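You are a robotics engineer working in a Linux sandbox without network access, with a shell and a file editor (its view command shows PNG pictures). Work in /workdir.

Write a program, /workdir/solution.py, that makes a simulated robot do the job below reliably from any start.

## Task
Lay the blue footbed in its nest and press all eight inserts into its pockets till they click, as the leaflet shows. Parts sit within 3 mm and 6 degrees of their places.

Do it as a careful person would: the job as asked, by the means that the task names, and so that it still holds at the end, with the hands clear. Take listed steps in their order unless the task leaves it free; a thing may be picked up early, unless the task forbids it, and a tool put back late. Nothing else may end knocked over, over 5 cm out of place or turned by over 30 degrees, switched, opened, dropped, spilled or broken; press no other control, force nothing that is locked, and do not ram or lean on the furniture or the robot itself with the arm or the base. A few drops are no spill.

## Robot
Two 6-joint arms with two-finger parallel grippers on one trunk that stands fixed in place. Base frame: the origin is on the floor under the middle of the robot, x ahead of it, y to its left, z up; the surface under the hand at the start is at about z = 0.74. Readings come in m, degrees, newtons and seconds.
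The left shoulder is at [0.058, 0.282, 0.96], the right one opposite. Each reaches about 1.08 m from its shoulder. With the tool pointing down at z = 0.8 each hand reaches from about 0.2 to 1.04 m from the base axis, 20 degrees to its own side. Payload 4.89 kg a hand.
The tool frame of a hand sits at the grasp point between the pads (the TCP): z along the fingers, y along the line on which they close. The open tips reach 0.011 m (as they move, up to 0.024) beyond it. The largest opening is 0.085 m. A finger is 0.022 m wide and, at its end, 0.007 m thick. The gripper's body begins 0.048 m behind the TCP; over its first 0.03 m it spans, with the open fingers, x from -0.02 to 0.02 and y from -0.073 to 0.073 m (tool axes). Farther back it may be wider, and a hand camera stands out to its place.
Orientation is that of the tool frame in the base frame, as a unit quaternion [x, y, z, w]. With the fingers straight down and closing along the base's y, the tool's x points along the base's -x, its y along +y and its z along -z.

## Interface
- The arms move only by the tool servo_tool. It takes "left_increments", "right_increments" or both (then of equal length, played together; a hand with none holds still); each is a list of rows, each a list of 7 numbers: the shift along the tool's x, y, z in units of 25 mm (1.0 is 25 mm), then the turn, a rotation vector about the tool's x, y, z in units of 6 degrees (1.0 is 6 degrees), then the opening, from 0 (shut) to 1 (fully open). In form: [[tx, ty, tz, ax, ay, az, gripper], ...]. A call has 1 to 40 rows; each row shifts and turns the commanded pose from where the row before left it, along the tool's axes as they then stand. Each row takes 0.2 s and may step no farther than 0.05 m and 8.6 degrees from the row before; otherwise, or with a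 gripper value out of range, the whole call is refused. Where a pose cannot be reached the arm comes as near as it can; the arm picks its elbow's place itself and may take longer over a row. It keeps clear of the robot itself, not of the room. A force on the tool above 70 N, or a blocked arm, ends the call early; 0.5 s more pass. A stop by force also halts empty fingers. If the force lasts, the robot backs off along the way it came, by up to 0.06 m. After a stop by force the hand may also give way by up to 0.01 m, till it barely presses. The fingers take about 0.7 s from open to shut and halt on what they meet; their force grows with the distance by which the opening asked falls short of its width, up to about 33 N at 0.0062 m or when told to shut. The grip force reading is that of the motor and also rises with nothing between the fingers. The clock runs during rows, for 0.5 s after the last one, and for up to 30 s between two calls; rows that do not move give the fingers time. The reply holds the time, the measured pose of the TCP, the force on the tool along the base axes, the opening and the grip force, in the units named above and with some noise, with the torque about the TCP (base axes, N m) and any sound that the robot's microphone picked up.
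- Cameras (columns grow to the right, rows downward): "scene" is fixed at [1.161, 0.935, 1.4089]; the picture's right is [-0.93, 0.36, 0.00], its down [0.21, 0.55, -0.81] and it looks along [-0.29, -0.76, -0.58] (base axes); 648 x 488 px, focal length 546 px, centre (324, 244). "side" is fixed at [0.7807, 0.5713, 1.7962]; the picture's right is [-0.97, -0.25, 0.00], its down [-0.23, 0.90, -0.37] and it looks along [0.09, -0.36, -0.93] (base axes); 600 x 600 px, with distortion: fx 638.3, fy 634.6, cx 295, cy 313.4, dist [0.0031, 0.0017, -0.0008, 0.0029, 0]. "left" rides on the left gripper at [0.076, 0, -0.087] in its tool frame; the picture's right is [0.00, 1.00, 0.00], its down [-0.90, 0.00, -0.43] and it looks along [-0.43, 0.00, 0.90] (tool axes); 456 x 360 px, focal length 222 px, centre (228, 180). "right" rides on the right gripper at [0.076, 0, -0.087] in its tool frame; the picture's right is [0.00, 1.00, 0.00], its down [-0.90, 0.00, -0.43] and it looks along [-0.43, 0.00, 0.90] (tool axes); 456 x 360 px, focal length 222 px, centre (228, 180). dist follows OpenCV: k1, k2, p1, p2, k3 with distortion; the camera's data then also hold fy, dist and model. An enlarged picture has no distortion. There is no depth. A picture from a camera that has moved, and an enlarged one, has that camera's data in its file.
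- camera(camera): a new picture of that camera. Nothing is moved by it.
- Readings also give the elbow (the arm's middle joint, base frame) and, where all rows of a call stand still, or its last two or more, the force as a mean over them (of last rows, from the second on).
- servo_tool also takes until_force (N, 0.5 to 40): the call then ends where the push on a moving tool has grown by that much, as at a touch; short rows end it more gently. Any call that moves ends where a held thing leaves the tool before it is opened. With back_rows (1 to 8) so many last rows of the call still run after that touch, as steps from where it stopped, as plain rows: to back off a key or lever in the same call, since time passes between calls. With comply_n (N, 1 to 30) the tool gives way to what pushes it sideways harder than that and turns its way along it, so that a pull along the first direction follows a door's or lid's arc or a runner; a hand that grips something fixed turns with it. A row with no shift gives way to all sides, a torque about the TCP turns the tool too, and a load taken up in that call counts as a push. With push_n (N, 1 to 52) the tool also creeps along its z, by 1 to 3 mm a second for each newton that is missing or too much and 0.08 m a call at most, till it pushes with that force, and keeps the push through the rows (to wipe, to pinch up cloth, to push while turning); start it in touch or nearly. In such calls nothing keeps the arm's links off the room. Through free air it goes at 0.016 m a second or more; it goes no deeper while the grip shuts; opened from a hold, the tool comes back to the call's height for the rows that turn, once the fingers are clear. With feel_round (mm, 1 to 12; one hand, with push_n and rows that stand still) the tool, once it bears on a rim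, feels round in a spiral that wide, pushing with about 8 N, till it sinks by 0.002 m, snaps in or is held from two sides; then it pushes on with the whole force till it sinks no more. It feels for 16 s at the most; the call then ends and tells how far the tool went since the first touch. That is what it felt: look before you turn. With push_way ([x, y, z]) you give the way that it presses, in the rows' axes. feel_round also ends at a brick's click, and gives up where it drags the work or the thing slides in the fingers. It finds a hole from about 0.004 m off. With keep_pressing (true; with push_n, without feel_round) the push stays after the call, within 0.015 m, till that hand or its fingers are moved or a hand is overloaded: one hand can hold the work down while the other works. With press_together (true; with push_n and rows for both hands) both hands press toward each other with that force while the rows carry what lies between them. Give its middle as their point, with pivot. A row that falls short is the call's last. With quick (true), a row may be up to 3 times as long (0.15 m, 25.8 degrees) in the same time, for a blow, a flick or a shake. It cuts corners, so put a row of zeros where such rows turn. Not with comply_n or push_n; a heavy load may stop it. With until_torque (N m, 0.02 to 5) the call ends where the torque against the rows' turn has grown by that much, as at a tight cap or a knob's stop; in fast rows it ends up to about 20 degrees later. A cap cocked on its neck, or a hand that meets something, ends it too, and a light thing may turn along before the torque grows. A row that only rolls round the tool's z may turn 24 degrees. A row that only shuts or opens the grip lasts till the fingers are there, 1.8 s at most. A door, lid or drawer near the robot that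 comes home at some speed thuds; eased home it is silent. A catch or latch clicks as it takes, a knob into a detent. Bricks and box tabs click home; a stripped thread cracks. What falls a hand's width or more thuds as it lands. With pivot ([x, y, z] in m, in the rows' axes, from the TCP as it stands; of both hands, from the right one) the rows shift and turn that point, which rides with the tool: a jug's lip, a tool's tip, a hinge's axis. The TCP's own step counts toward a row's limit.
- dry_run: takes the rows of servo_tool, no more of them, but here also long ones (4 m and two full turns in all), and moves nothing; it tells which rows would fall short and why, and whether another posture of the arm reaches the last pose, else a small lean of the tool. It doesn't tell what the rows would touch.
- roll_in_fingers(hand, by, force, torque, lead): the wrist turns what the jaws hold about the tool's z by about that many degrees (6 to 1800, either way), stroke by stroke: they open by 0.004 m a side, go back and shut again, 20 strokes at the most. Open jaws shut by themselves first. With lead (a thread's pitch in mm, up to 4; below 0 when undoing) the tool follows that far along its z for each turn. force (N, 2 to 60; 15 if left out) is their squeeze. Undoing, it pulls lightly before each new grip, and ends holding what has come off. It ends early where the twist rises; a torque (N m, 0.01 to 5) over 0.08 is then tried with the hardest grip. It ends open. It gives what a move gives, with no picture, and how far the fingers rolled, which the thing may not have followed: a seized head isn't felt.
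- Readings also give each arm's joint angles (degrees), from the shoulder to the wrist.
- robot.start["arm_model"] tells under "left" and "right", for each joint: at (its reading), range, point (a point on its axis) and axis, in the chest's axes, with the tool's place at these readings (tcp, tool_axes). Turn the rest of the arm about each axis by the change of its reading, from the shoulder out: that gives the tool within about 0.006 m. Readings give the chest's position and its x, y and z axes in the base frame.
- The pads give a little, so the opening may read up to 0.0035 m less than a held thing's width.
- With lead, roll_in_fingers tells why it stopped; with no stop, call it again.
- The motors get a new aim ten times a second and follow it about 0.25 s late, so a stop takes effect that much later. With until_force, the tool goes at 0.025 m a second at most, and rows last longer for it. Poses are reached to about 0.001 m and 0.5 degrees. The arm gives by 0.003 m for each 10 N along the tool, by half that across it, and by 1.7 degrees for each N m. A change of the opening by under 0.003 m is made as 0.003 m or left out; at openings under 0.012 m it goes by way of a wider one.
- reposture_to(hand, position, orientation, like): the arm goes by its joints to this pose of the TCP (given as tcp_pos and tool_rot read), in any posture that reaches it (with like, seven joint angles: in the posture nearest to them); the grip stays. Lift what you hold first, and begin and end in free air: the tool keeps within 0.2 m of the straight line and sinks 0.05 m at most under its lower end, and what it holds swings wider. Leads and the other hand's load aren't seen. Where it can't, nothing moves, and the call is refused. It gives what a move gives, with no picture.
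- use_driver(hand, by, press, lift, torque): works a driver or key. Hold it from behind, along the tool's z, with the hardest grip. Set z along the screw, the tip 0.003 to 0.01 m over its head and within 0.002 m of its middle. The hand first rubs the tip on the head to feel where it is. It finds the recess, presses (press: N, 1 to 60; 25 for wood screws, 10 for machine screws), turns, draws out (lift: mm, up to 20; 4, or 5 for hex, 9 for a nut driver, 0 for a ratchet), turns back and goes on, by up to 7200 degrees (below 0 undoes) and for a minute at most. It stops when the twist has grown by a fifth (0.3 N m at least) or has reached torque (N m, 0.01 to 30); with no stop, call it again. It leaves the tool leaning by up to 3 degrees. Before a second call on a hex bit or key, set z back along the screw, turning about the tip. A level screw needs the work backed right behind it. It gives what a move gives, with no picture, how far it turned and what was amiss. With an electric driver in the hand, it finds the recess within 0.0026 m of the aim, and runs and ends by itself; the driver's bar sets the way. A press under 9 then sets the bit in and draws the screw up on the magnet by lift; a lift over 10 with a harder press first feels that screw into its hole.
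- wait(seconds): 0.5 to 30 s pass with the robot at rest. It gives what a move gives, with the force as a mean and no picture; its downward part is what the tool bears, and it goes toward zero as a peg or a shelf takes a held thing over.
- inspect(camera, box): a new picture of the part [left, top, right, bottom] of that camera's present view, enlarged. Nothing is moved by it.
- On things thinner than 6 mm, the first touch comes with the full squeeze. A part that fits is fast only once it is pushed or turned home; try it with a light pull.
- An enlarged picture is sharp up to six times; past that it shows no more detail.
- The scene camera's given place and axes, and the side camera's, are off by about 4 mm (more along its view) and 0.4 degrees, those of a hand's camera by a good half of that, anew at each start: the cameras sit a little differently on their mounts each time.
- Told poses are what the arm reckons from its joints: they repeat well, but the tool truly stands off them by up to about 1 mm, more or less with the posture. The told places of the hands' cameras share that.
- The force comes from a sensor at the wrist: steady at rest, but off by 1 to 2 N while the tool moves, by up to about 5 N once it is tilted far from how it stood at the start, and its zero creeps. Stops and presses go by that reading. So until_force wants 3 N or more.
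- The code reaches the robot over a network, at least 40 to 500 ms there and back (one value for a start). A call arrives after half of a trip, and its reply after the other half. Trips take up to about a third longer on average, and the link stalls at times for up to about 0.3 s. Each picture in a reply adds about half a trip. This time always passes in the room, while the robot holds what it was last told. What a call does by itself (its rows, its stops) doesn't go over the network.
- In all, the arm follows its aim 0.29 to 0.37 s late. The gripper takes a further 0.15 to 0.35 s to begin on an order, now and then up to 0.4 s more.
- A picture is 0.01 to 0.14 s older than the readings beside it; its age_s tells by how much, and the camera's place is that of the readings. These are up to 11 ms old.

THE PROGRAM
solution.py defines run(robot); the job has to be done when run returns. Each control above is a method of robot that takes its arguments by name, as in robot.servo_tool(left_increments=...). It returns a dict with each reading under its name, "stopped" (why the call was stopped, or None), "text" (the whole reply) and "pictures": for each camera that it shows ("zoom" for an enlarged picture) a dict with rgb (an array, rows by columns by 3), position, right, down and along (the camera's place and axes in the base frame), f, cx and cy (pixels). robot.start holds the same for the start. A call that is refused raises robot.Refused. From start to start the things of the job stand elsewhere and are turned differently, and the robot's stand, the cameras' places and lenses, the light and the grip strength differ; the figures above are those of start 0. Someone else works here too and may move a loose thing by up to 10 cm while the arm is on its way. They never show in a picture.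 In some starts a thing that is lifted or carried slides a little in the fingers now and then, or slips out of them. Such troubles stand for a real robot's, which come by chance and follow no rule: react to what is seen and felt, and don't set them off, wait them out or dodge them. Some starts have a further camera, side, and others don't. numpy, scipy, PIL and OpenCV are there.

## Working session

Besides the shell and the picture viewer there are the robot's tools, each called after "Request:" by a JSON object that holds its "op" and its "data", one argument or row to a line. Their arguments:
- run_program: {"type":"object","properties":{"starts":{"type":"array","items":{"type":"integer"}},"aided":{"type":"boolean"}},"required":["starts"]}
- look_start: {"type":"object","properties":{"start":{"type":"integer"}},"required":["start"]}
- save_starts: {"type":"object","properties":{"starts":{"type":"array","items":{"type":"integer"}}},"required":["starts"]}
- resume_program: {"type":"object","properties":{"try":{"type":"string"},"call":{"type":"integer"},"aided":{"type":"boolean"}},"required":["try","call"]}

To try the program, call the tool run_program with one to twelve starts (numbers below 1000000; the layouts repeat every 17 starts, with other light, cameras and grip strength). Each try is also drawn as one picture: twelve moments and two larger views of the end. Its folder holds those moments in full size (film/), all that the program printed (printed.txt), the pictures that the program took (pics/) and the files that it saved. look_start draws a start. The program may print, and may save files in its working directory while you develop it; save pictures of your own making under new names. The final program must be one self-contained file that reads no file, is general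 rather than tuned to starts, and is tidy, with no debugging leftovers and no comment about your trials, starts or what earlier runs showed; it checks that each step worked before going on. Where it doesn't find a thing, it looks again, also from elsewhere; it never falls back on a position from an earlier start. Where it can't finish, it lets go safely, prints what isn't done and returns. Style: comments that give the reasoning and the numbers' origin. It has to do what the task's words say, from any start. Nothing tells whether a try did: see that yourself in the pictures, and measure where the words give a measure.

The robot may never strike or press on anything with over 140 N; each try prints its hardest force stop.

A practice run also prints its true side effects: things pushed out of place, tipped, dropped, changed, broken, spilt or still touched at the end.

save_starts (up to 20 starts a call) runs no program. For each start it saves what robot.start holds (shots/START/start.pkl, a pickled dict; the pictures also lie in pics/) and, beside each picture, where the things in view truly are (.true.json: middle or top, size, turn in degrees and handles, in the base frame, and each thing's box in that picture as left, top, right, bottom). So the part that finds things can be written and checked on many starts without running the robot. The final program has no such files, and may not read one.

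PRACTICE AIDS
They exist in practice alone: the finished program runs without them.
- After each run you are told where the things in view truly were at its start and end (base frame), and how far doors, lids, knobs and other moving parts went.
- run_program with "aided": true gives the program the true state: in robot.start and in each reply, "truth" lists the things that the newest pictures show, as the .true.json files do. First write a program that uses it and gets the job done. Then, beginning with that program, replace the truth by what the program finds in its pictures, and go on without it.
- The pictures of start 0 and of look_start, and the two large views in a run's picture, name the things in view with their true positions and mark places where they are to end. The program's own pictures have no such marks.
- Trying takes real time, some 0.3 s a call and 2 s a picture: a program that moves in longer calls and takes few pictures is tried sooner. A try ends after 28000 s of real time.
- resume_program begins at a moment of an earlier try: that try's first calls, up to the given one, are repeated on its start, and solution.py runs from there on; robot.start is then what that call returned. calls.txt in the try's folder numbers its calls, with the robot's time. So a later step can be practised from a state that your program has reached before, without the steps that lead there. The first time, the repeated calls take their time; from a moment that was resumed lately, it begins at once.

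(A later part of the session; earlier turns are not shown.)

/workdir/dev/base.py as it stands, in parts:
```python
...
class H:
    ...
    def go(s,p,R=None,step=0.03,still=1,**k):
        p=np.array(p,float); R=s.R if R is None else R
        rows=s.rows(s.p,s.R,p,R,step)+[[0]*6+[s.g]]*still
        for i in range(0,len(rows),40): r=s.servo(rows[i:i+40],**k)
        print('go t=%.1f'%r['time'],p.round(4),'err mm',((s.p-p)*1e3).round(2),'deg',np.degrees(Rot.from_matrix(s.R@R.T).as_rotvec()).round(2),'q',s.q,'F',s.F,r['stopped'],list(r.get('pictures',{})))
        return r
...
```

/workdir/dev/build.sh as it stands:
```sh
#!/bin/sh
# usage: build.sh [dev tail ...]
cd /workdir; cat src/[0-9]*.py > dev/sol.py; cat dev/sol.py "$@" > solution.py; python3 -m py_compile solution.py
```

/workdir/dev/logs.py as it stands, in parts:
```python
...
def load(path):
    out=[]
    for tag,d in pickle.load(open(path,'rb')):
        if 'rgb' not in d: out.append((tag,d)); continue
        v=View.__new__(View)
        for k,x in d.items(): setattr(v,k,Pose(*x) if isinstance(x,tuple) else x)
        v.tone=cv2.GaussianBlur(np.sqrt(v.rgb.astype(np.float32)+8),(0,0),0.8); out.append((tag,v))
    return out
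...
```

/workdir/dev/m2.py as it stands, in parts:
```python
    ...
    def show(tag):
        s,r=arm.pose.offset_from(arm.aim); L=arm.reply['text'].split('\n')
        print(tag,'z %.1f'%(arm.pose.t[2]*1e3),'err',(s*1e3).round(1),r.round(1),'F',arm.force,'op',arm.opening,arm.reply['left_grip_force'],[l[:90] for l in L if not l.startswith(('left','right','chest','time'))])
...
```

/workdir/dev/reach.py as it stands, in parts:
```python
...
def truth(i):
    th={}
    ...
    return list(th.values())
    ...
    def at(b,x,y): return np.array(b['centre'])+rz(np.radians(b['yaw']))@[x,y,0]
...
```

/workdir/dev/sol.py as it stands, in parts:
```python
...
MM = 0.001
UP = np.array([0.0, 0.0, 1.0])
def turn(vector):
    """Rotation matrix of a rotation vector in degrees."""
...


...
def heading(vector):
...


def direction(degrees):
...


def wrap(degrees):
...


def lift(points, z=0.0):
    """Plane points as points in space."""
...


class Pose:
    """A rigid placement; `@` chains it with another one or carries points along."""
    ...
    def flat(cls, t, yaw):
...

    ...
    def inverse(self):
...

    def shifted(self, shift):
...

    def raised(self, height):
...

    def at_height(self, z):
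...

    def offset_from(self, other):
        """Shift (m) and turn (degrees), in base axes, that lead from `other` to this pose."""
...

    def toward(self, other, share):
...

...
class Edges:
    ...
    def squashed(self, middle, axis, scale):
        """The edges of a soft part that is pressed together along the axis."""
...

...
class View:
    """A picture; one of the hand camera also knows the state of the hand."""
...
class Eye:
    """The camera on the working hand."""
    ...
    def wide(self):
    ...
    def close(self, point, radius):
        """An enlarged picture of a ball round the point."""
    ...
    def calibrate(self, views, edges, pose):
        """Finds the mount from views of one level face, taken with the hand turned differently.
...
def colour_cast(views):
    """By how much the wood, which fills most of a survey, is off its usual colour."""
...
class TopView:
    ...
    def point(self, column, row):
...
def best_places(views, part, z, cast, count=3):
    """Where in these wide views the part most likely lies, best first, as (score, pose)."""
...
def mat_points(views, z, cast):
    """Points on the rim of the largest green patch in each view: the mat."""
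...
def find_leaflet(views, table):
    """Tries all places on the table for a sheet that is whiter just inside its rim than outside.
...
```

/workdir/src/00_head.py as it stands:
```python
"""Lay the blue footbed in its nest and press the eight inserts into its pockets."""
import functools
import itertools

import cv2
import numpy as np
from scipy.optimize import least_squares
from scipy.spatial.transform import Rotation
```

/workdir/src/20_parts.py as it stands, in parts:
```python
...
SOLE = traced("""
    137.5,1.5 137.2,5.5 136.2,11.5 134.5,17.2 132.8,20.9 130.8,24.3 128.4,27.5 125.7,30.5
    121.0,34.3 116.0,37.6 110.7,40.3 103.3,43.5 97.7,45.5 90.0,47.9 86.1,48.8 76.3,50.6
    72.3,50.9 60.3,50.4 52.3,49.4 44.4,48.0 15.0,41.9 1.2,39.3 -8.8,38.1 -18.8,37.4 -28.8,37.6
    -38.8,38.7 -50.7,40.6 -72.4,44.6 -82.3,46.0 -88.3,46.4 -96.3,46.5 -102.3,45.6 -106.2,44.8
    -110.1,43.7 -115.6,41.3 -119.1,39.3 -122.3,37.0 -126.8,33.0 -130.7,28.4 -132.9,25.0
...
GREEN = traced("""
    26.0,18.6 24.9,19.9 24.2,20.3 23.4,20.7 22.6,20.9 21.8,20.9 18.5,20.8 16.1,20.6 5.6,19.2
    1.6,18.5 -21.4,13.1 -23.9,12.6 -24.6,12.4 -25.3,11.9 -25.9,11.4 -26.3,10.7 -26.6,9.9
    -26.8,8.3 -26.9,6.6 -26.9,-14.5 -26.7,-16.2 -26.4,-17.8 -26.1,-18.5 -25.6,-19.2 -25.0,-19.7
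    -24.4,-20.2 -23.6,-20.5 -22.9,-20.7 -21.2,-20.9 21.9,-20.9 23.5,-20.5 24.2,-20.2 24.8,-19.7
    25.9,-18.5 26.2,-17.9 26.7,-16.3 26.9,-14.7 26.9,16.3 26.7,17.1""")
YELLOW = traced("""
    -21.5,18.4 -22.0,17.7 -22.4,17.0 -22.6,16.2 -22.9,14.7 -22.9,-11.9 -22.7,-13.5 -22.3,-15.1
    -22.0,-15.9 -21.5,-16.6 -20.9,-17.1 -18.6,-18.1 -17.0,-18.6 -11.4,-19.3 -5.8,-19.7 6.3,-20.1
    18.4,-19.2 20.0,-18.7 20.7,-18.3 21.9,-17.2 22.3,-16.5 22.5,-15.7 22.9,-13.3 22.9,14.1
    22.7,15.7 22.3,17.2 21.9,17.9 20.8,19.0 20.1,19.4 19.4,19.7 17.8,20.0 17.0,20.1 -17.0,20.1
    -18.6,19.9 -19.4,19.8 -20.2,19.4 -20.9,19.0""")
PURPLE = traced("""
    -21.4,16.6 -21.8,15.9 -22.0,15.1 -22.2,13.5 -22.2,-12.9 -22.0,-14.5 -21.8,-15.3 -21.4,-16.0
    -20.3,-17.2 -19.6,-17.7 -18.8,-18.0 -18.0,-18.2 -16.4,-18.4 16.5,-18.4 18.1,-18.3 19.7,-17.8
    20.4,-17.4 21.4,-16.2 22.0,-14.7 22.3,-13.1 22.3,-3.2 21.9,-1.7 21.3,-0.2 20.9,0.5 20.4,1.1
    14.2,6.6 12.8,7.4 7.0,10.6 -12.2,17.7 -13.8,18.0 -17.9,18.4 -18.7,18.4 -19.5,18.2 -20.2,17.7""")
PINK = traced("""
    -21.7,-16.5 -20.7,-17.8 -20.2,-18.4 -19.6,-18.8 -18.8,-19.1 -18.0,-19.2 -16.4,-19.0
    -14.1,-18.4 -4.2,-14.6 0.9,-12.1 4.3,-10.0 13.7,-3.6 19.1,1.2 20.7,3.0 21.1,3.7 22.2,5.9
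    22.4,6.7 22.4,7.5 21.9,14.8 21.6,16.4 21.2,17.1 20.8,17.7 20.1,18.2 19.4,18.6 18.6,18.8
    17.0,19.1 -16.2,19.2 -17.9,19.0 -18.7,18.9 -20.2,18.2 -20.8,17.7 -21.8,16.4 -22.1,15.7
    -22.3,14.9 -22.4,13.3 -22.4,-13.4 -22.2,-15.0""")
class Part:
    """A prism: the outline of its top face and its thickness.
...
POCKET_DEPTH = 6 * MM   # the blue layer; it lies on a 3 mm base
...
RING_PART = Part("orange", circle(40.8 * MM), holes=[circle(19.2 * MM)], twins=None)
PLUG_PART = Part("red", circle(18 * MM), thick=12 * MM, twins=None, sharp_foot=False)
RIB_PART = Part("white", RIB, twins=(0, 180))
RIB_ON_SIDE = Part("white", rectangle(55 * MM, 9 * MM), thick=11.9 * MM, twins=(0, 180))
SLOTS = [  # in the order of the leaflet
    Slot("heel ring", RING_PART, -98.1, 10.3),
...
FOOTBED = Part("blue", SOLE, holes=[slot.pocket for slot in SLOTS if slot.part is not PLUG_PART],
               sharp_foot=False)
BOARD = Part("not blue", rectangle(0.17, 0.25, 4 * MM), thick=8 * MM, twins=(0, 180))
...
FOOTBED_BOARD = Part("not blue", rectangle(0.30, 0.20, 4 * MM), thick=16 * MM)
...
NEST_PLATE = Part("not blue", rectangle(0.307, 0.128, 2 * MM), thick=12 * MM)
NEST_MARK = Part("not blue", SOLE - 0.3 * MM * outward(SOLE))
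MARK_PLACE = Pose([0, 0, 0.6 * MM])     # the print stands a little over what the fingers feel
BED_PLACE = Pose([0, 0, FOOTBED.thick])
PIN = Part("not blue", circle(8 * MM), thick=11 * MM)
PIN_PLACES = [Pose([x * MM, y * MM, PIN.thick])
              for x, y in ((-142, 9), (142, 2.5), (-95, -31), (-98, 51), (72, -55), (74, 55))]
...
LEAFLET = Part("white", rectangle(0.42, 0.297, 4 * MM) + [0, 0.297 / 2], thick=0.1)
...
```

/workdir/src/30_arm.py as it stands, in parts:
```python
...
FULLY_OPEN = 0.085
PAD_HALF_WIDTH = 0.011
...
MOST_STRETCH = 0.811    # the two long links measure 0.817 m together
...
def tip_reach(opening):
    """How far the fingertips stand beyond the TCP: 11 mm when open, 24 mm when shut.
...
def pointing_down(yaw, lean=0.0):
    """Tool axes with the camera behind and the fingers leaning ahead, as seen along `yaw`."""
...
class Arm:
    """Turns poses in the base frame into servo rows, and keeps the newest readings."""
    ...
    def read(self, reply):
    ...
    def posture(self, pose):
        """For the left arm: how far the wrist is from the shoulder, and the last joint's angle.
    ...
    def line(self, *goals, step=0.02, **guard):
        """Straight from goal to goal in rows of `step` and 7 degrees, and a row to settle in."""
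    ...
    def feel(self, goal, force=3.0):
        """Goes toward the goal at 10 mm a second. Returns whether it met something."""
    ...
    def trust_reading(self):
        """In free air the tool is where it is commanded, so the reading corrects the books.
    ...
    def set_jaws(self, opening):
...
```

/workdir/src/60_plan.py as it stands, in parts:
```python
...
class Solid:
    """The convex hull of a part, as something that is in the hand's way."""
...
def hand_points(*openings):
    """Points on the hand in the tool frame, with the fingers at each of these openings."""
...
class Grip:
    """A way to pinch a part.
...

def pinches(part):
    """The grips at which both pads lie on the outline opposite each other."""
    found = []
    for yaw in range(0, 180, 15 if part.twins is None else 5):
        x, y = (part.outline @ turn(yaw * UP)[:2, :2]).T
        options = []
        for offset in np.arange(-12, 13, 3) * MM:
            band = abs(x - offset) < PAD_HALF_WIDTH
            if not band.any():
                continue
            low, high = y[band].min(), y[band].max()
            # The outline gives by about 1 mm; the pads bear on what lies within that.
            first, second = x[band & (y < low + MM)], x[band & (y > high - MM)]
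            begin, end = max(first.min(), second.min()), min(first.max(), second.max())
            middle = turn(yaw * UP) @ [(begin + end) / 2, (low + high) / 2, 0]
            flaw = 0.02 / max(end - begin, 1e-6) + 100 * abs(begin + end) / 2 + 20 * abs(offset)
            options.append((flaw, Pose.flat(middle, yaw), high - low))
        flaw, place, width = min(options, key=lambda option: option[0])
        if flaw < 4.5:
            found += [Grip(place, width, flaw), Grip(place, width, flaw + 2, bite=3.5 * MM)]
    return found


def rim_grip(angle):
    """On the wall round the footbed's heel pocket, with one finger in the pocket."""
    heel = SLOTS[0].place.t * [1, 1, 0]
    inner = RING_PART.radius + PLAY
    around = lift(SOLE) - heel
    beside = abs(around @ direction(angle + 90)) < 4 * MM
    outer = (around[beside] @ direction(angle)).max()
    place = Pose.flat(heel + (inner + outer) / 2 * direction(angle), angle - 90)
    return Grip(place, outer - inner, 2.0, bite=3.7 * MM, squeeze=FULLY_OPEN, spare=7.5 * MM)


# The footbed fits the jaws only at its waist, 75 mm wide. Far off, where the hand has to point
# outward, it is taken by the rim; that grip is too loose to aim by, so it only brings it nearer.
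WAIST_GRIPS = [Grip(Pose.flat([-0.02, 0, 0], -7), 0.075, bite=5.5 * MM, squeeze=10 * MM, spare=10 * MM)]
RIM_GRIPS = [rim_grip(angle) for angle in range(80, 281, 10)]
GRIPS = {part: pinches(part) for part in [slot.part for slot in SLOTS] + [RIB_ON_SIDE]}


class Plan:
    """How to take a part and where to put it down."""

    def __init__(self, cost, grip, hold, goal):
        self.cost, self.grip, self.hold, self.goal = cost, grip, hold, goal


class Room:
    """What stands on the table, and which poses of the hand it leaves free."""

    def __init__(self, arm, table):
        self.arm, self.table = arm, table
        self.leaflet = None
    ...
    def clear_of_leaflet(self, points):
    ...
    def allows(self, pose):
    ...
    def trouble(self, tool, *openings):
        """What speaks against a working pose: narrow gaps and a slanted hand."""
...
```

```bash
cd /workdir && python3 - <<'E'
p='src/60_plan.py'; s=open(p).read()
old=s[s.index('def pinches'):s.index('def rim_grip')]
new='''def pinch(part, x, y, yaw, **details):
    """The grip with the pads' middle near (x, y) mm and their faces along `yaw`."""
    place = Pose.flat([x * MM, y * MM, 0], yaw)
    along, across, _ = (place.inverse() @ lift(part.outline)).T
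    across = across[abs(along) < PAD_HALF_WIDTH]
    return Grip(place @ Pose([0, (across.min() + across.max()) / 2, 0]), np.ptp(across), **details)


def pinches(part, *places):
    """Each with a full bite and, for tight spots, a shallow one."""
    return [pinch(part, x, y, yaw, flaw=flaw + extra, bite=bite * MM)
            for x, y, yaw, flaw in places for extra, bite in ((0, 4.5), (2, 3.5))]


'''
s=s.replace(old,new)
old=s[s.index('# The footbed fits the jaws'):s.index('class Plan:')]
new='''# The footbed fits the jaws only at its waist, 75 mm wide. Far off, where the hand has to point
# outward, it is taken by the rim; that grip is too loose to aim by, so it only brings it nearer.
RIM_GRIPS = [rim_grip(angle) for angle in range(90, 271, 10)]
ALL_ROUND = [(0, 0, yaw, 0) for yaw in range(0, 180, 15)]
# Places where two sides face each other; sides that aren't parallel count as a flaw.
GRIPS = {
    FOOTBED: [pinch(FOOTBED, -30, 0, -6, bite=5.5 * MM, squeeze=12 * MM, spare=10 * MM)],
    RING_PART: pinches(RING_PART, *ALL_ROUND),
    PLUG_PART: pinches(PLUG_PART, *ALL_ROUND),
    RIB_PART: pinches(RIB_PART, (0, 0, 90, 0), (0, 0, 0, 0), (12, 0, 0, 1), (-12, 0, 0, 1)),
    RIB_ON_SIDE: pinches(RIB_ON_SIDE, (0, 0, 90, 0)),
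    YELLOW_PART: pinches(YELLOW_PART, (0, 0, 90, 0), (0, 0, 0, 0)),
    GREEN_PART: pinches(GREEN_PART, (0, 0, 90, 0), (6, 0, 5, 2)),
    PINK_PART: pinches(PINK_PART, (0, 10, 90, 0), (-11, 2, 25, 4)),
    PURPLE_PART: pinches(PURPLE_PART, (0, -8, 90, 0), (-12, -1, 160, 4)),
}


'''
s=s.replace(old,new)
open(p,'w').write(s)
p='src/20_parts.py'; s=open(p).read()
s=s.replace('''SLOTS = [  # in''','''YELLOW_PART, GREEN_PART = Part("yellow", YELLOW), Part("green", GREEN)
PINK_PART, PURPLE_PART = Part("pink", PINK), Part("purple", PURPLE)
SLOTS = [  # in''')
for c in ('yellow','green','pink','purple'):
    s=s.replace('cushion", Part("%s", %s)'%(c,c.upper()),'cushion", %s_PART'%c.upper())
open(p,'w').write(s)
E
cat > src/70_hand.py <<'E'


# ---------------------------------------------------------------------------------- handling
CRUISE = 0.04   # over the table: the tallest things on it, a seated plug or a leaning rib, reach 0.03


class Setback(Exception):
    """A step didn't work out; it is begun again from a fresh look."""


class Hand:
    """Moves the left hand about the room, takes parts and puts them down."""

    def __init__(self, arm, eye, room):
        self.arm, self.eye, self.room = arm, eye, room
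        self.part = self.grip = self.held = None    # the load, and its pose in the tool frame

    def points(self):
        points = hand_points(self.arm.jaws)
        return np.vstack([points, self.held @ self.part.corners]) if self.part else points

    def aloft(self, pose):
        """The pose, raised if need be until the hand and its load pass over everything."""
        return pose.raised(max(0.0, self.room.table + CRUISE - (pose @ self.points())[:, 2].min()))

    def within_bounds(self, pose):
        """The pose, drawn toward the shoulder until it is in reach and clear of the leaflet."""
        pose = self.aloft(pose)
        for _ in range(50):
            if self.arm.posture(pose)[0] < MOST_STRETCH and self.room.clear_of_leaflet(pose @ self.points()):
                break
            pose = pose.shifted(5 * MM * direction(heading(self.arm.base - pose.t)))
        return pose

    def move(self, *goals, step=0.02):
        if not self.arm.line(*goals, step=step):
            raise Setback(f"the move was cut short ({self.arm.stopped})")

    def travel(self, goal):
        """Up, and across to above the goal; the wrist turns the way that its last joint allows."""
        arm = self.arm
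        start, end = self.aloft(arm.aim), self.aloft(goal)
        roll = arm.posture(end)[1] - arm.posture(start)[1]
        spin = roll + wrap(end.yaw - start.yaw - roll)
        unspun = Pose(end.t, turn(-spin * UP) @ end.R)
        step = 0.03 if self.part else 0.045
        count = int(max(np.linalg.norm(end.t - start.t) / (0.9 * step), abs(spin) / 6.5)) + 1
        # Standing for a row at the top keeps the lagging arm from cutting the corner.
        way = [start, start] if start.t[2] > arm.aim.t[2] + MM else []
        for share in np.arange(1, count) / count:
            pose = start.toward(unspun, share)
            way.append(self.within_bounds(Pose(pose.t, turn(share * spin * UP) @ pose.R)))
        self.move(*way, end, step=step)
        arm.trust_reading()
        if np.linalg.norm(arm.pose.t - end.t) > 2 * MM:
            self.move(end)

    def look_from(self, point, distance, side):
        """Brings the camera to that distance from the point, turned by `side` degrees round it.

        Far points are looked at with the hand leaning outward, which reaches farther.
        """
        yaw = heading(point - self.arm.base) + 8 + side
        for lean in range(0, 36, 5):
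            R = pointing_down(yaw, lean)
            camera = Pose(R=R) @ self.eye.in_tool
            pose = Pose(point - distance * camera.R[:, 2] - camera.t, R)
            if self.room.allows(pose):
                break
        self.travel(self.within_bounds(pose))

    def picture(self, part, pose, margin=0.015):
        return self.eye.wide() if part.radius > 0.1 else self.eye.close(pose.t, part.radius + margin)

    def take(self, part, pose, plan):
        """Takes the part, after a last look from just above it: it may have been moved."""
        arm, grip = self.arm, plan.grip
        arm.jaws = grip.open
        self.travel(pose @ Pose(0.025 * UP) @ plan.hold)
        seen, share = fit(part.edges_and_foot, pose, (3 * MM, 0.3 * MM, 0.5, 3 if part.twins else 0.01),
                          [self.picture(part, pose)], 3 * MM)
        if share < 0.5:
            raise Setback("it is no longer where it was seen")
        tool = seen @ plan.hold
        self.move(seen @ Pose(0.012 * UP) @ plan.hold)
        if arm.feel(tool, force=4) and np.linalg.norm(arm.pose.t - tool.t) > 1.5 * MM:
            raise Setback("a finger met something on the way down")
        arm.set_jaws(grip.shut)
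        if not arm.gripping:
            raise Setback("the fingers closed on nothing")
        # Closing centres the part between the pads.
        held = arm.pose.inverse() @ seen
        self.part, self.grip, self.held = part, grip, held.shifted([0, -(held @ grip.place.t)[1], 0])
        self.move(self.aloft(arm.aim), step=0.008)
        self.check_load()

    def check_load(self):
        if not self.arm.gripping:
            raise Setback("it slipped out of the fingers")

    def measure_load(self, view):
        """Updates the load's pose in the fingers; it is squashed there, and may have slid."""
        part, to_part = self.part, self.held.inverse()
        scales = np.linspace(min(self.arm.opening / self.grip.width, 1) - 0.05, 1, 8)
        shapes = [part.edges_and_foot.squashed(to_part.t, to_part.R[:, 1], scale) for scale in scales]
        expected, spin = view.tool @ self.held, 3 if part.twins else 0.01
        for spread, reach in (((2 * MM, 0.3 * MM, 2, spin), 3 * MM), ((6 * MM, 2 * MM, 10, 3 * spin), 8 * MM)):
            pose, share = max((fit(shape, expected, spread, [view], reach) for shape in shapes),
                              key=lambda result: result[1])
            if share > 0.6:
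                break
        if share < 0.45:
            raise Setback("its place in the fingers can't be made out")
        self.held = view.tool.inverse() @ pose

    def tool_for(self, goal):
        return goal @ self.held.inverse()

    def lower(self, goal):
        """Lowers the load to the goal, feeling for the last part. Returns by how much it fell short."""
        tool = self.tool_for(goal)
        self.move(tool.raised(0.012))
        self.arm.feel(tool)
        self.check_load()
        return (self.arm.pose @ self.held).t[2] - goal.t[2]

    def let_go(self):
        """Opens a little, so as not to brush the neighbours, and rises. Returns the part's pose."""
        pose = self.arm.pose @ self.held
        self.arm.set_jaws(self.grip.loose)
        self.part = self.grip = self.held = None
        self.move(self.aloft(self.arm.aim.raised(0.02)))
        return pose

    def set_down(self, goal):
        self.travel(self.tool_for(goal))
        self.check_load()
        self.lower(goal.raised(-MM))
        return self.let_go()

    def touch(self, point, tool):
        """Comes down with the tool, which stands at the point's expected height, till it touches.

        Returns the height of the point as felt.
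        """
        self.travel(tool)
        self.move(tool.raised(0.012))
        if not self.arm.feel(tool.raised(-0.012)):
            raise Setback("there was nothing to touch")
        return point[2] + self.arm.pose.t[2] - tool.t[2]
E
cat > src/80_job.py <<'E'


# --------------------------------------------------------------------------------------- job
TABLE = 0.74    # as told; the height that is worked with is felt on the nest
# Hand poses from which the camera covers the table; 1.04 m is over the leaflet's top edge.
SURVEYS = [
    [Pose([0.62, 0.12, 1.08], pointing_down(0, -8)), Pose([0.80, 0.05, 1.06], pointing_down(0)),
     Pose([0.88, 0.38, 1.06], pointing_down(0, 10))],
    [Pose([0.85, 0.55, 1.06], pointing_down(-40, 10)), Pose([0.65, 0.35, 1.06], pointing_down(-40)),
     Pose([0.60, 0.00, 1.06], pointing_down(-40))],
]
PARKED = [0.36, -0.36, 1.08]    # the right hand, out of the left one's way and view
LIKELY = 1.1    # search score: a perfect match gets 2, edges or colour alone at most 1
SETBACKS = 8    # allowed for each step


def misfit(pose, home, part):
    """How far a part is from its home: sideways and up (m), in yaw and in tilt (degrees)."""
    off = home.inverse() @ pose
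    yaw = min(abs(wrap(off.yaw - twin)) for twin in part.twins) if part.twins else 0.0
    return np.hypot(*off.t[:2]), off.t[2], yaw, off.tilt


class Job:
    def __init__(self, robot):
        self.robot = robot
        self.arm = Arm(robot, "left")
        self.eye = Eye(self.arm)
        self.room = Room(self.arm, TABLE)
        self.hand = Hand(self.arm, self.eye, self.room)
        self.nest = None        # the pose of its plate, once measured
        self.bed = None         # the footbed's pose, once it lies in the nest
        self.seated = []        # the slots that are done
        self.views = []         # the latest survey
        self.cast = np.zeros(2)
        self.last_seen = {}     # by part
        self.shunned = []       # tool poses at which taking has failed in this step

    # Finding things

    def survey(self, poses):
        self.arm.jaws, self.views = FULLY_OPEN, []
        for pose in poses:
            self.hand.travel(pose)
            self.views.append(self.eye.wide())
        self.cast = colour_cast(self.views)

    def loose(self, views, part):
        """Likely places of the part in these views, other than where it is already seated."""
        height = {FOOTBED: 0.02, NEST_MARK: 0.012}.get(part, 0.014)
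        floor = 0.5 if part is NEST_MARK else LIKELY    # the mark has no colour of its own
        known = [self.bed @ slot.place for slot in self.seated if slot.part is part and self.bed]
        found = []
        for score, pose in best_places(views, part, self.room.table + height, self.cast, 4):
            if score > floor and all(np.linalg.norm((pose.t - other.t)[:2]) > 0.012 for other in known + found):
                found.append(pose)
        return found

    def leads(self, part):
        """Places worth a closer look: where it was last, then what old and new surveys show."""
        if part in self.last_seen:
            yield self.last_seen[part].t
        for poses in [None] + SURVEYS:
            if poses:
                self.survey(poses)
            yield from [pose.t for pose in self.loose(self.views, part)[:3]]

    def locate(self, part):
        """Finds a part and measures it from two sides. Returns its shape as it lies, and its pose."""
        distance = 0.2 if part.radius < 0.1 else 0.27
        for lead in self.leads(part):
            self.arm.jaws = FULLY_OPEN
            self.hand.look_from(lead, distance, -28)
            around = self.eye.wide()
            hits = self.loose([around], part)
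            if not hits:
                continue
            near = next((hit for hit in hits if np.linalg.norm((hit.t - lead)[:2]) < 0.02), hits[0])
            if np.linalg.norm((near.t - lead)[:2]) > 0.02:
                self.hand.look_from(near.t, distance, -28)
                around = self.eye.wide()
            views = [around if part is FOOTBED else self.hand.picture(part, near, 0.02)]
            self.hand.look_from(near.t, distance, 28)
            views.append(self.hand.picture(part, near, 0.02))
            shapes = [part, RIB_ON_SIDE] if part is RIB_PART else [part]
            shape, pose, share = max(((shape, *exact_pose(shape, views, near.t, self.cast)) for shape in shapes),
                                     key=lambda result: result[2])
            if share > 0.55 and self.plausible(shape, pose):
                self.last_seen[part] = pose
                self.note_inserts([around], part, pose)
                return shape, pose
        raise Setback("it can't be found")

    def plausible(self, part, pose):
        """An empty pocket has an insert's outline, too, but doesn't stand over the footbed."""
        if self.bed and part is not FOOTBED:
            x, y, z = self.bed.inverse() @ pose.t
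            if cv2.pointPolygonTest(np.float32(SOLE), (x, y), False) > 0:
                return z > 1.5 * MM
        return 0.005 < pose.t[2] - self.room.table < 0.05

    def note_inserts(self, views, wanted=None, at=None, name="inserts"):
        """Enters the loose inserts as obstacles; wide views place them to about 2 mm."""
        self.room.solids[name] = solids = []
        for part in {slot.part for slot in SLOTS if slot not in self.seated}:
            for pose in self.loose(views, part)[:sum(slot.part is part for slot in SLOTS)]:
                if part is not wanted or np.linalg.norm((pose.t - at.t)[:2]) > 0.012:
                    solids.append(Solid(part, pose.raised(3 * MM), 2 * MM))

    def note_bed(self, pose):
        self.bed = pose
        self.room.solids["footbed"] = [] if pose is None else (
            [Solid(FOOTBED, pose)] + [Solid(slot.part, pose @ slot.place) for slot in self.seated])

    def note_nest(self, pose):
        self.nest = pose
        self.room.solids["nest"] = [Solid(NEST_PLATE, pose)] + [Solid(PIN, pose @ pin) for pin in PIN_PLACES]
        self.room.ground = np.vstack([self.room.ground, pose @ NEST_PLATE.corners])

    def note_surroundings(self):
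        """Enters the leaflet, the inserts' board and the mat from the survey."""
        room = self.room
        leaflet = find_leaflet(self.views, room.table)
        if leaflet is None:
            raise Setback("the leaflet, which the hand has to keep clear of, can't be found")
        room.solids["leaflet"] = [Solid(LEAFLET, leaflet)]
        room.ground = np.vstack([room.ground, mat_points(self.views, room.table, self.cast)])
        boards = [fit(BOARD.edges, pose, (0.01, 0.5 * MM, 0.1, 4), self.views, 8 * MM)
                  for _, pose in best_places(self.views, BOARD, room.table + BOARD.thick, self.cast)[:6]]
        board, share = max(boards, key=lambda result: result[1])
        if share > 0.5:
            board = Pose.flat([*board.t[:2], room.table + BOARD.thick], board.yaw)
            room.solids["board"] = [Solid(BOARD, board)]
            room.ground = np.vstack([room.ground, board @ BOARD.corners])

    # The steps

    def prepare(self):
        """Surveys the table, feels its height on the nest, and calibrates the camera there."""
        self.survey(SURVEYS[0])
        self.note_surroundings()
        for lead in self.leads(NEST_MARK):
            mark = self.find_mark(lead)
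            if mark:
                break
        else:
            raise Setback("the nest can't be found")
        views = []
        for yaw in (80, 0, -80):
            pose = Pose(mark.t + 0.05 * direction(yaw) + 0.1 * UP, pointing_down(yaw))
            self.hand.travel(self.hand.within_bounds(pose))
            views.append(self.eye.wide())
        self.arm.jaws = 0.0
        tool = self.hand.within_bounds(Pose(mark.t + tip_reach(0) * UP, pointing_down(0)))
        height = self.hand.touch(mark.t, tool.at_height(mark.t[2] + tip_reach(0)))
        mark, miss = self.eye.calibrate(views, NEST_MARK.edges, mark.at_height(height) @ MARK_PLACE)
        if miss > 0.3 * MM:
            raise Setback("the views of the nest don't agree")
        self.room.table = height - NEST_PLATE.thick
        self.survey(SURVEYS[0])
        self.note_surroundings()
        self.note_nest(mark @ MARK_PLACE.inverse())

    def find_mark(self, lead):
        """The pose of the nest's mark if a look at that place shows it, else None."""
        self.arm.jaws = FULLY_OPEN
        self.hand.look_from(lead, 0.25, 0)
        view = self.eye.wide()
        marks = [fit(NEST_MARK.edges, pose, (0.01, 5 * MM, 0.5, 4), [view], 8 * MM)
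                 for pose in self.loose([view], NEST_MARK)]
        mark, share = max(marks, key=lambda result: result[1], default=(None, 0))
        return Pose.flat(mark.t, mark.yaw) if share > 0.65 else None

    def carry(self, shape, pose, plan):
        """Takes the part; a hold that fails is shunned in the next plan."""
        try:
            self.hand.take(shape, pose, plan)
        except Setback:
            self.shunned.append(pose @ plan.hold)
            raise

    def free_places(self, part, pose, count, suits=lambda place: True):
        self.note_inserts(self.views, name="inserts in the survey")
        places = ((cost, place) for cost, place in self.room.free_places(part, pose) if suits(place))
        places = list(itertools.islice(places, count))
        del self.room.solids["inserts in the survey"]
        return places

    def lay_footbed(self):
        room, hand = self.room, self.hand
        _, pose = self.locate(FOOTBED)
        home = self.nest @ BED_PLACE
        side, up, yaw, tilt = misfit(pose, home, FOOTBED)
        if side < 2.5 * MM and up < 1.5 * MM and yaw < 1.5 and tilt < 1.2:
            self.note_bed(Pose.flat(pose.at_height(home.t[2]).t, pose.yaw))
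            return
        if "footbed's board" not in room.solids:
            room.solids["footbed's board"] = [Solid(FOOTBED_BOARD, pose.raised(-FOOTBED.thick))]
            room.ground = np.vstack([room.ground, pose @ FOOTBED.corners])
        plan = room.plan(pose, GRIPS[FOOTBED], [(0, home)])
        if plan and (pose @ plan.hold).tilt < 15:
            self.carry(FOOTBED, pose, plan)
            hand.travel(hand.tool_for(home))
            hand.check_load()
            view = self.eye.wide()
            hand.measure_load(view)
            hand.lower(home.raised(-MM))
            self.last_seen[FOOTBED] = hand.let_go()
            return
        places = self.free_places(FOOTBED, pose, 30, lambda place: room.plan(place, GRIPS[FOOTBED], [(0, home)]))
        plan = room.plan(pose, GRIPS[FOOTBED] + RIM_GRIPS, places, self.shunned)
        if not plan:
            raise Setback("there is no way to take it")
        self.carry(FOOTBED, pose, plan)
        self.last_seen[FOOTBED] = hand.set_down(plan.goal)

    def insert(self, slot):
        room, part = self.room, slot.part
        shape, pose = self.locate(part)
        if shape is part:
            for other in SLOTS:
                if other.part is part and other not in self.seated and self.in_pocket(other, pose):
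                    return self.press(other)
        if shape is not part:
            return self.roll_over(part, shape, pose)
        # Planned for the moment at which the insert is 1 mm into its pocket.
        entering = (self.bed @ slot.place).raised(POCKET_DEPTH - MM)
        turns = part.twins or range(0, 360, 15)
        plan = room.plan(pose, GRIPS[part], [(0, entering @ Pose.flat([0, 0, 0], yaw)) for yaw in turns],
                         self.shunned)
        if plan:
            self.carry(part, pose, plan)
            pose = self.enter(slot, (self.bed.inverse() @ plan.goal).yaw)
            if not self.in_pocket(slot, pose):
                raise Setback("it lies beside its pocket")
            return self.press(slot)
        plan = room.plan(pose, GRIPS[part], self.free_places(part, pose, 60), self.shunned)
        if not plan:
            raise Setback("there is no way to take it")
        self.carry(part, pose, plan)
        self.last_seen[part] = self.hand.set_down(plan.goal)

    def roll_over(self, part, shape, pose):
        """Lays a part flat that lies on its side: taken with the hand leaning one way, it is
        put down with the hand leaning the other way, past its tipping point of 37 degrees."""
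        goals = []
        for (cost, place), roll, gap in itertools.product(self.free_places(shape, pose, 40), (-62, 62), (2, 4, 6)):
            goal = place @ Pose(R=turn([roll, 0, 0]))
            low = (goal @ shape.corners)[:, 2].min()
            goals.append((cost + gap / 2, goal.raised(self.room.table + gap * MM - low)))
        plan = self.room.plan(pose, GRIPS[shape], goals, self.shunned)
        if not plan:
            raise Setback("there is no way to turn it over")
        self.carry(shape, pose, plan)
        self.last_seen[part] = self.hand.set_down(plan.goal)

    def measure_bed(self, view, covers):
        """The footbed's pose as this view shows it, which cancels the view's own errors."""
        covers = covers + [self.bed @ slot.place @ slot.part.corners for slot in self.seated]
        pose, share = fit(FOOTBED.edges, self.bed, (2 * MM, 0.2 * MM, 0.1, 0.5), [view], 3 * MM, covers)
        if share < 0.45:
            self.note_bed(None)
            raise Setback("the footbed is no longer where it was")
        return pose

    def enter(self, slot, yaw):
        """Sets the held insert into its pocket and lets go. Returns where it then lies."""
        hand, part = self.hand, slot.part
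        place = slot.place @ Pose.flat([0, 0, 0], yaw)
        for _ in range(3):
            hand.travel(hand.tool_for(self.bed @ place))
            hand.check_load()
            view = self.eye.close((self.bed @ place).t + 0.012 * UP, 0.055)
            hand.measure_load(view)
            bed = self.measure_bed(view, [view.tool @ hand.held @ part.corners])
            # As deep as the fingers allow, and at most 2 mm short of the snap.
            depths = [depth for depth in np.arange(3.5, 1, -0.5) * MM if self.room.gap(
                hand.tool_for((bed @ place).raised(POCKET_DEPTH - depth)) @ hand_points(self.arm.jaws)) > -MM]
            depth = max(depths, default=MM)
            short = hand.lower((bed @ place).raised(POCKET_DEPTH - depth))
            if depth - short > 0.6 * MM:
                break
        pose = self.last_seen[part] = hand.let_go()
        view = hand.picture(part, pose, 0.025)
        pose, share = fit(part.edges, pose.raised(-MM), (2 * MM, 2 * MM, 5, 3 if part.twins else 0.01), [view], 3 * MM)
        if share < 0.5:
            raise Setback("it isn't where it was let go")
        return self.bed @ self.measure_bed(view, [pose @ part.corners]).inverse() @ pose

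    def in_pocket(self, slot, pose):
        side, up, yaw, tilt = misfit(pose, self.bed @ slot.place, slot.part)
        return side < 2.5 * MM and up < POCKET_DEPTH + 2 * MM and yaw < 5 and tilt < 15

    def press(self, slot):
        """Presses on the insert's middle with the fingertips, harder each time, until it snaps."""
        arm, home = self.arm, self.bed @ slot.place
        arm.jaws = 0.024 if slot.part is RING_PART else 0.0     # the ring is pressed on both sides
        tools = []
        for yaw, lean in itertools.product(range(0, 360, 15), range(0, 17, 2)):
            R = pointing_down(yaw, lean)
            # A leaning finger bears on its low edge.
            tools.append(Pose(home.t - R @ [min(lean, 4) * 2.5 * MM, 0, tip_reach(arm.jaws)], R))
        roll = arm.posture(arm.aim)[1]
        tool = min(tools, key=lambda tool: self.room.trouble(tool, arm.jaws) + tool.tilt / 4
                   + abs(arm.posture(tool)[1] - roll) / 200)
        snaps = arm.snaps
        self.hand.travel(tool)
        self.hand.move(tool.raised(0.012))
        for force in (18, 32):
            arm.feel(tool.raised(-0.03), force)
            if arm.snaps > snaps:
                break
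        self.hand.move(self.hand.aloft(tool))
        if arm.snaps == snaps:
            raise Setback("it didn't click")
        self.seated.append(slot)
        self.last_seen.pop(slot.part, None)
        self.note_bed(self.bed)

    def recover(self):
        """Puts down what the hand still holds, on a free place or else where it is."""
        hand, arm = self.hand, self.arm
        arm.aim = arm.pose
        if hand.part and arm.gripping:
            part, pose = hand.part, arm.pose @ hand.held
            places = self.free_places(part, pose, 1, lambda place: self.room.allows(hand.tool_for(place)))
            if places:
                self.last_seen[part] = hand.set_down(places[0][1])
            else:
                hand.lower(pose.at_height(self.room.table + part.thick))
                self.last_seen[part] = hand.let_go()
        elif hand.part:
            self.last_seen[hand.part] = arm.pose @ hand.held
            hand.part = None
        hand.move(hand.aloft(arm.aim))

    def next_step(self):
        if self.nest is None:
            return "find the nest", self.prepare
        if self.bed is None:
            return "lay the footbed in its nest", self.lay_footbed
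        for slot in SLOTS:
            if slot not in self.seated:
                return f"press in the {slot.name}", functools.partial(self.insert, slot)
        return None, None

    def work(self):
        """Does the steps in their order. Returns the step at which it had to give up, or None."""
        rounds = collections.Counter()
        while True:
            name, step = self.next_step()
            if not rounds[name]:
                self.shunned = []
            rounds[name] += 1
            if step is None or rounds[name] > SETBACKS:
                return name
            try:
                step()
            except Setback as setback:
                print(f"To {name}: {setback}.")
                self.recover()


def run(robot):
    right = Arm(robot, "right")
    right.line(Pose(PARKED, right.pose.R), step=0.045)
    job = Job(robot)
    undone = job.work()
    job.hand.travel(SURVEYS[0][0])
    print(f"Not done: {undone}, and the steps after it." if undone else "The footbed is complete.")
E
sed -i 's/^import functools/import collections\nimport functools/' src/00_head.py
cat > dev/trace.py <<'E'


# ---- dev tracing
import pickle, time, traceback
LOG=[]; OUT=open('trace.txt','w'); STATE={}
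def say(*a):
    arm=STATE.get('arm'); print('[%d v%d]'%(STATE.get('calls',0),len(LOG)),*a,file=OUT,flush=True)
def P(p): return '(%.1f %.1f %.1f y%.1f t%.1f)'%(*(p.t*1e3),p.yaw,p.tilt) if p is not None else 'None'
def D(a,b):
    s,r=a.offset_from(b); return 'd(%.2f %.2f %.2f | %.1f %.1f %.1f)'%(*(s*1e3),*r)
def wrapm(cls,name,after=None,before=None):
    f=getattr(cls,name)
    def g(self,*a,**k):
        b=before(self,*a,**k) if before else None
        r=f(self,*a,**k)
        if after: after(self,r,b,*a,**k)
        return r
    setattr(cls,name,g)
wrapm(Eye,'as_view',lambda s,v,b,*a: LOG.append(('v',{k:((x.t,x.R) if isinstance(x,Pose) else x) for k,x in v.__dict__.items() if k!='tone'})))
def _read(s,r,b,reply):
    STATE['reply']=reply
    for l in reply['text'].split('\n'):
        if l.startswith('heard') or (l.startswith('stopped') and 'as much as was asked' not in l) or not (l.startswith(('left','right','chest','time','stopped')) or reply['time']==0): say('   text:',l[:200])
wrapm(Arm,'read',_read)
def F(s): r=STATE['reply']; return 'F%s op %.1f gf %.1f'%(r['left_wrist_force'],s.opening*1e3,r['left_grip_force'])
wrapm(Arm,'feel',lambda s,r,b,goal,force=3: say('  feel',force,r,D(s.pose,goal),F(s)))
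wrapm(Arm,'set_jaws',lambda s,r,b,o: say('  jaws %.1f'%(o*1e3),F(s),D(s.pose,s.aim)))
wrapm(Arm,'trust_reading',before=lambda s: say('  astray',D(s.pose,s.aim)) if np.linalg.norm(s.pose.t-s.aim.t)>.0013 or np.linalg.norm(s.pose.offset_from(s.aim)[1])>.7 else None)
_fit=fit
def fit(*a,**k):
    r=_fit(*a,**k); STATE.setdefault('fits',[]).append(r); return r
def last(): return STATE['fits'][-1]
_ex=exact_pose
def exact_pose(part,views,near,cast):
    r=_ex(part,views,near,cast); say(' exact',part.colour,P(r[0]),'%.2f'%r[1]); return r
wrapm(Eye,'calibrate',lambda s,r,b,*a: say(' calibrated',P(r[0]),'miss %.2f'%(r[1]*1e3),D(s.mount,Pose())))
wrapm(Room,'plan',lambda s,r,b,pose,grips,goals,*a: say(' plan',len(goals),r and ('cost %.1f w %.1f bite %.1f'%(r.cost,r.grip.width*1e3,r.grip.bite*1e3),'take',P(pose@r.hold),'goal',P(r.goal))) if a or r is None and 0 else None)
wrapm(Hand,'take',lambda s,r,b,part,pose,plan: say(' took',D(last()[0],pose),'%.2f'%last()[1],F(s.arm)))
def _ml(s,r,b,v):
    sh=[x[1] for x in STATE['fits'][b[1]:]]; say(' in hand',D(s.held,b[0]),np.round(sh,2),F(s.arm))
wrapm(Hand,'measure_load',_ml,lambda s,v:(s.held,len(STATE['fits'])))
wrapm(Job,'measure_bed',lambda s,r,b,*a: say(' bed',D(r,s.bed),'%.2f'%last()[1]))
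wrapm(Job,'in_pocket',lambda s,r,b,slot,pose: say(' pocket',r,D(pose,s.bed@slot.place)) if np.linalg.norm(pose.t-(s.bed@slot.place).t)<.03 else None)
wrapm(Job,'next_step',lambda s,r,b: say('==',r[0],'t',STATE['reply']['time']))
wrapm(Job,'find_mark',lambda s,r,b,l: say(' mark',P(r)))
wrapm(Job,'note_surroundings',lambda s,r,b: say(' room',{k:[P(x.to_own.inverse()) for x in v][:1] for k,v in s.room.solids.items()},len(s.room.ground)))
wrapm(Job,'recover',before=lambda s: say('!! SETBACK',traceback.format_exc().strip().split('\n')[-1][-150:]))
class Counting:
    def __init__(s,r): s.r=r
    def __getattr__(s,n):
        x=getattr(s.r,n)
        if n in('start','Refused'): return x
        def g(**k): STATE['calls']=STATE.get('calls',0)+1; return x(**k)
        return g
_run=run
def run(robot):
    try: _run(Counting(robot))
    finally: pickle.dump(LOG,open('log.pkl','wb'))
E
dev/build.sh dev/trace.py; cat > dev/t_plan.py <<'E'
from logs import *
import time,os
os.chdir('/workdir')
from reach import truth
class R:
    def __init__(s,i): s.start=pickle.load(open(f'/workdir/shots/{i}/start.pkl','rb'))
def P(p): return '(%.0f %.0f %.0f y%.0f t%.0f)'%(*(p.t*1e3),p.yaw,p.tilt)
for i in map(int,sys.argv[1:]):
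    r=R(i); job=Job(r); room=job.room; T=truth(i); t0=time.time()
    def tp(n,z): t=[t for t in T if t['name']==n][0]; return Pose.flat([*t['centre'][:2],z],t['yaw'])
    vs=[View(p) for k,p in r.start['pictures'].items() if k in('scene','side')]
    leaf=find_leaflet(vs,0.74); room.solids['leaflet']=[Solid(LEAFLET,leaf)]
    b=tp('cushion board',.748); room.solids['board']=[Solid(BOARD,b)]
    room.ground=np.vstack([b@BOARD.corners,b@[[-.02+x,y,0] for x in(0.27,-0.05) for y in (0.0,0.1)]][:1]+[mat_points(vs,.74,colour_cast(vs))])
    job.note_nest(tp('footbed nest',.752)); bed=tp('blue footbed',.765); home=job.nest@BED_PLACE
    room.solids['fb']=[Solid(FOOTBED_BOARD,bed.raised(-.009))]; room.ground=np.vstack([room.ground,bed@FOOTBED.corners])
    ins=[]
    for slot in SLOTS:
        n='arch rib' if 'rib' in slot.name else slot.name
        t=[t for t in T if t['name']==n][1 if slot.name.startswith('second') else 0]
        ins.append(Pose.flat([*t['centre'][:2],t['centre'][2]+slot.part.thick/2+(.003 if t['tilt'] else 0)],t['yaw']))
    room.solids['inserts']=[Solid(s.part,p,2*MM) for s,p in zip(SLOTS,ins)]
    pl=room.plan(bed,GRIPS[FOOTBED],[(0,home)]); line=f'{i} direct '+(P(bed@pl.hold) if pl else '-')
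    places=list(itertools.islice(((c,p) for c,p in room.free_places(FOOTBED,bed) if room.plan(p,GRIPS[FOOTBED],[(0,home)])),30))
    pl=room.plan(bed,GRIPS[FOOTBED]+RIM_GRIPS,places); line+=f' places {len(places)} '+('c%.1f w%.0f '%(pl.cost,pl.grip.width*1e3)+P(bed@pl.hold)+P(pl.goal) if pl else 'NONE')+' %.0fs\n   '%(time.time()-t0)
    for k,slot in enumerate(SLOTS):
        job.note_bed(home); room.solids['inserts']=[Solid(s.part,p,2*MM) for s,p in list(zip(SLOTS,ins))[k+1:]]; t0=time.time()
        ent=(home@slot.place).raised(POCKET_DEPTH-MM)
        pl=room.plan(ins[k],GRIPS[slot.part],[(0,ent@Pose.flat([0,0,0],y)) for y in slot.part.twins or range(0,360,15)])
        line+=slot.part.colour[:3]+(' c%.1f w%.0f b%.1f t%.0f'%(pl.cost,pl.grip.width*1e3,pl.grip.bite*1e3,(ins[k]@pl.hold).tilt) if pl else ' NONE')+(' %.0fs'%(time.time()-t0) if time.time()-t0>3 else '')+' | '
        job.seated.append(slot)
    print(line,flush=True)
E
cd dev; (python3 t_plan.py 0 1 2 3 4 5 6 7 8 > /tmp/p1 2>&1 &  python3 t_plan.py 9 10 11 12 13 14 15 16 > /tmp/p2 2>&1; wait); cat /tmp/p1 /tmp/p2
```

```text
0 direct - places 30 c13.4 w18 (1044 506 787 y-138 t24)(720 300 749 y-108 t0) 6s
   ora c2.7 w41 b4.5 t0 | red c3.1 w18 b4.5 t0 | whi c2.8 w56 b4.5 t0 | whi c3.0 w56 b4.5 t0 | yel c3.3 w46 b4.5 t0 | gre c5.4 w54 b4.5 t8 | pin c10.6 w45 b3.5 t8 | pur c6.5 w45 b3.5 t0 | 
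1 direct - places 30 c10.2 w18 (1038 604 787 y-158 t24)(900 420 749 y-68 t0) 5s
   ora c2.7 w41 b4.5 t0 | red c2.6 w18 b4.5 t0 | whi c2.5 w56 b4.5 t0 | whi c3.2 w56 b4.5 t0 | yel c3.2 w46 b4.5 t0 | gre c3.4 w54 b4.5 t0 | pin c6.1 w45 b3.5 t0 | pur c6.3 w45 b3.5 t0 | 
2 direct - places 14 c13.3 w18 (1036 468 786 y-143 t20)(660 280 749 y-113 t0) 4s
   ora c5.9 w41 b4.5 t12 | red c5.3 w18 b4.5 t12 | whi c2.8 w56 b4.5 t0 | whi c2.9 w56 b4.5 t0 | yel c3.5 w46 b4.5 t0 | gre c5.9 w54 b4.5 t12 | pin c5.9 w45 b3.5 t0 | pur c6.1 w45 b3.5 t0 | 
3 direct - places 21 c12.1 w15 (1022 422 786 y163 t12)(680 320 749 y43 t0) 5s
   ora c4.8 w41 b4.5 t8 | red c4.4 w18 b4.5 t8 | whi c2.7 w56 b4.5 t0 | whi c3.1 w56 b4.5 t0 | yel c2.7 w46 b4.5 t0 | gre c3.3 w54 b4.5 t0 | pin c10.5 w45 b3.5 t8 | pur c6.4 w45 b3.5 t0 | 
4 direct - places 30 c13.2 w18 (1047 578 787 y-137 t28)(820 440 749 y-137 t0) 5s
   ora c2.7 w41 b4.5 t0 | red c2.6 w18 b4.5 t0 | whi c3.0 w56 b4.5 t0 | whi c2.8 w56 b4.5 t0 | yel c2.7 w46 b4.5 t0 | gre c2.7 w54 b4.5 t0 | pin c5.7 w45 b3.5 t0 | pur c5.8 w45 b3.5 t0 | 
5 direct - places 7 c13.1 w18 (1049 458 786 y-159 t20)(660 300 749 y-129 t0) 4s
   ora c2.7 w41 b4.5 t0 | red c2.6 w18 b4.5 t0 | whi c2.5 w56 b4.5 t0 | whi c3.3 w56 b4.5 t0 | yel c3.0 w46 b4.5 t0 | gre c5.9 w54 b4.5 t12 | pin NONE | pur c11.0 w36 b3.5 t4 | 
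6 direct - places 11 c11.4 w18 (1015 463 786 y-132 t16)(720 260 749 y-72 t0) 4s
   ora c2.7 w41 b4.5 t0 | red c2.6 w18 b4.5 t0 | whi c2.9 w56 b4.5 t0 | whi c3.0 w56 b4.5 t0 | yel c5.0 w40 b4.5 t8 | gre c10.1 w41 b3.5 t4 | pin c6.4 w45 b3.5 t0 | pur c5.9 w45 b3.5 t0 | 
7 direct (1040 496 776 y158 t20) places 25 c9.8 w15 (965 550 786 y-156 t0)(620 400 749 y44 t0) 5s
   ora c2.7 w41 b4.5 t0 | red c2.6 w18 b4.5 t0 | whi c2.6 w56 b4.5 t0 | whi c3.3 w56 b4.5 t0 | yel c3.1 w46 b4.5 t0 | gre c2.9 w54 b4.5 t0 | pin c6.3 w45 b3.5 t0 | pur c6.1 w45 b3.5 t0 | 
8 direct - places 0 NONE 3s
   ora c2.7 w41 b4.5 t0 | red c2.6 w18 b4.5 t0 | whi c2.7 w56 b4.5 t0 | whi c4.8 w56 b4.5 t0 | yel c3.0 w46 b4.5 t0 | gre c2.8 w54 b4.5 t0 | pin c7.4 w45 b3.5 t4 | pur c5.9 w45 b3.5 t0 | 
9 direct (1047 370 776 y151 t20) places 20 c9.9 w14 (971 381 786 y147 t0)(620 240 749 y37 t0) 6s
   ora c2.7 w41 b4.5 t0 | red c2.6 w18 b4.5 t0 | whi c2.6 w56 b4.5 t0 | whi c3.1 w56 b4.5 t0 | yel c2.9 w46 b4.5 t0 | gre c2.8 w54 b4.5 t0 | pin c6.4 w45 b3.5 t0 | pur c5.9 w45 b3.5 t0 | 
10 direct - places 30 c9.7 w18 (992 519 786 y-139 t8)(780 360 749 y11 t0) 5s
   ora c2.7 w41 b4.5 t0 | red c2.6 w18 b4.5 t0 | whi c2.8 w56 b4.5 t0 | whi c3.2 w56 b4.5 t0 | yel c2.7 w46 b4.5 t0 | gre c2.7 w54 b4.5 t0 | pin c5.7 w45 b3.5 t0 | pur c5.8 w45 b3.5 t0 | 
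11 direct - places 8 c13.8 w18 (1044 486 787 y-139 t24)(640 220 749 y-99 t0) 4s
   ora c3.7 w41 b4.5 t4 | red c3.5 w18 b4.5 t4 | whi c2.9 w56 b4.5 t0 | whi c3.2 w56 b4.5 t0 | yel c3.0 w46 b4.5 t0 | gre c2.6 w54 b4.5 t0 | pin c7.8 w45 b3.5 t4 | pur c6.3 w45 b3.5 t0 | 
12 direct - places 30 c11.2 w15 (1027 404 786 y154 t16)(800 360 749 y14 t0) 5s
   ora c5.8 w41 b4.5 t12 4s | red c5.3 w18 b4.5 t12 | whi c8.0 w56 b4.5 t20 | whi c3.1 w56 b4.5 t0 | yel c4.9 w46 b4.5 t8 | gre c3.3 w54 b4.5 t0 | pin c5.9 w45 b3.5 t0 | pur c5.8 w45 b3.5 t0 | 
13 direct - places 5 c13.8 w17 (1043 456 786 y-151 t20)(640 240 749 y-101 t0) 4s
   ora c2.7 w41 b4.5 t0 | red c2.6 w18 b4.5 t0 | whi c2.7 w56 b4.5 t0 | whi c2.8 w56 b4.5 t0 | yel c3.0 w46 b4.5 t0 | gre c3.3 w54 b4.5 t0 | pin c7.9 w45 b3.5 t4 | pur c7.8 w45 b3.5 t4 | 
14 direct - places 30 c9.4 w18 (990 452 786 y-120 t8)(840 140 749 y-30 t0) 5s
   ora c4.6 w41 b4.5 t8 | red c4.4 w18 b4.5 t8 | whi c2.8 w56 b4.5 t0 | whi c2.9 w56 b4.5 t0 | yel c3.1 w46 b4.5 t0 | gre c3.2 w54 b4.5 t0 | pin c8.0 w45 b3.5 t4 | pur c6.3 w45 b3.5 t0 | 
15 direct - places 30 c12.5 w16 (1047 621 787 y-166 t24)(800 480 749 y14 t0) 5s
   ora c3.8 w41 b4.5 t4 | red c3.5 w18 b4.5 t4 | whi c2.6 w56 b4.5 t0 | whi c3.0 w56 b4.5 t0 | yel c2.7 w46 b4.5 t0 | gre c3.2 w54 b4.5 t0 | pin c5.8 w45 b3.5 t0 | pur c5.8 w45 b3.5 t0 | 
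16 direct - places 30 c11.5 w18 (999 436 786 y-122 t12)(680 200 749 y-12 t0) 4s
   ora c5.4 w41 b4.5 t8 | red c2.6 w18 b4.5 t0 | whi c4.5 w56 b4.5 t4 | whi c2.9 w56 b4.5 t0 | yel c2.9 w46 b4.5 t0 | gre c2.9 w54 b4.5 t0 | pin c13.1 w45 b3.5 t12 | pur c11.9 w36 b4.5 t12 | 
```

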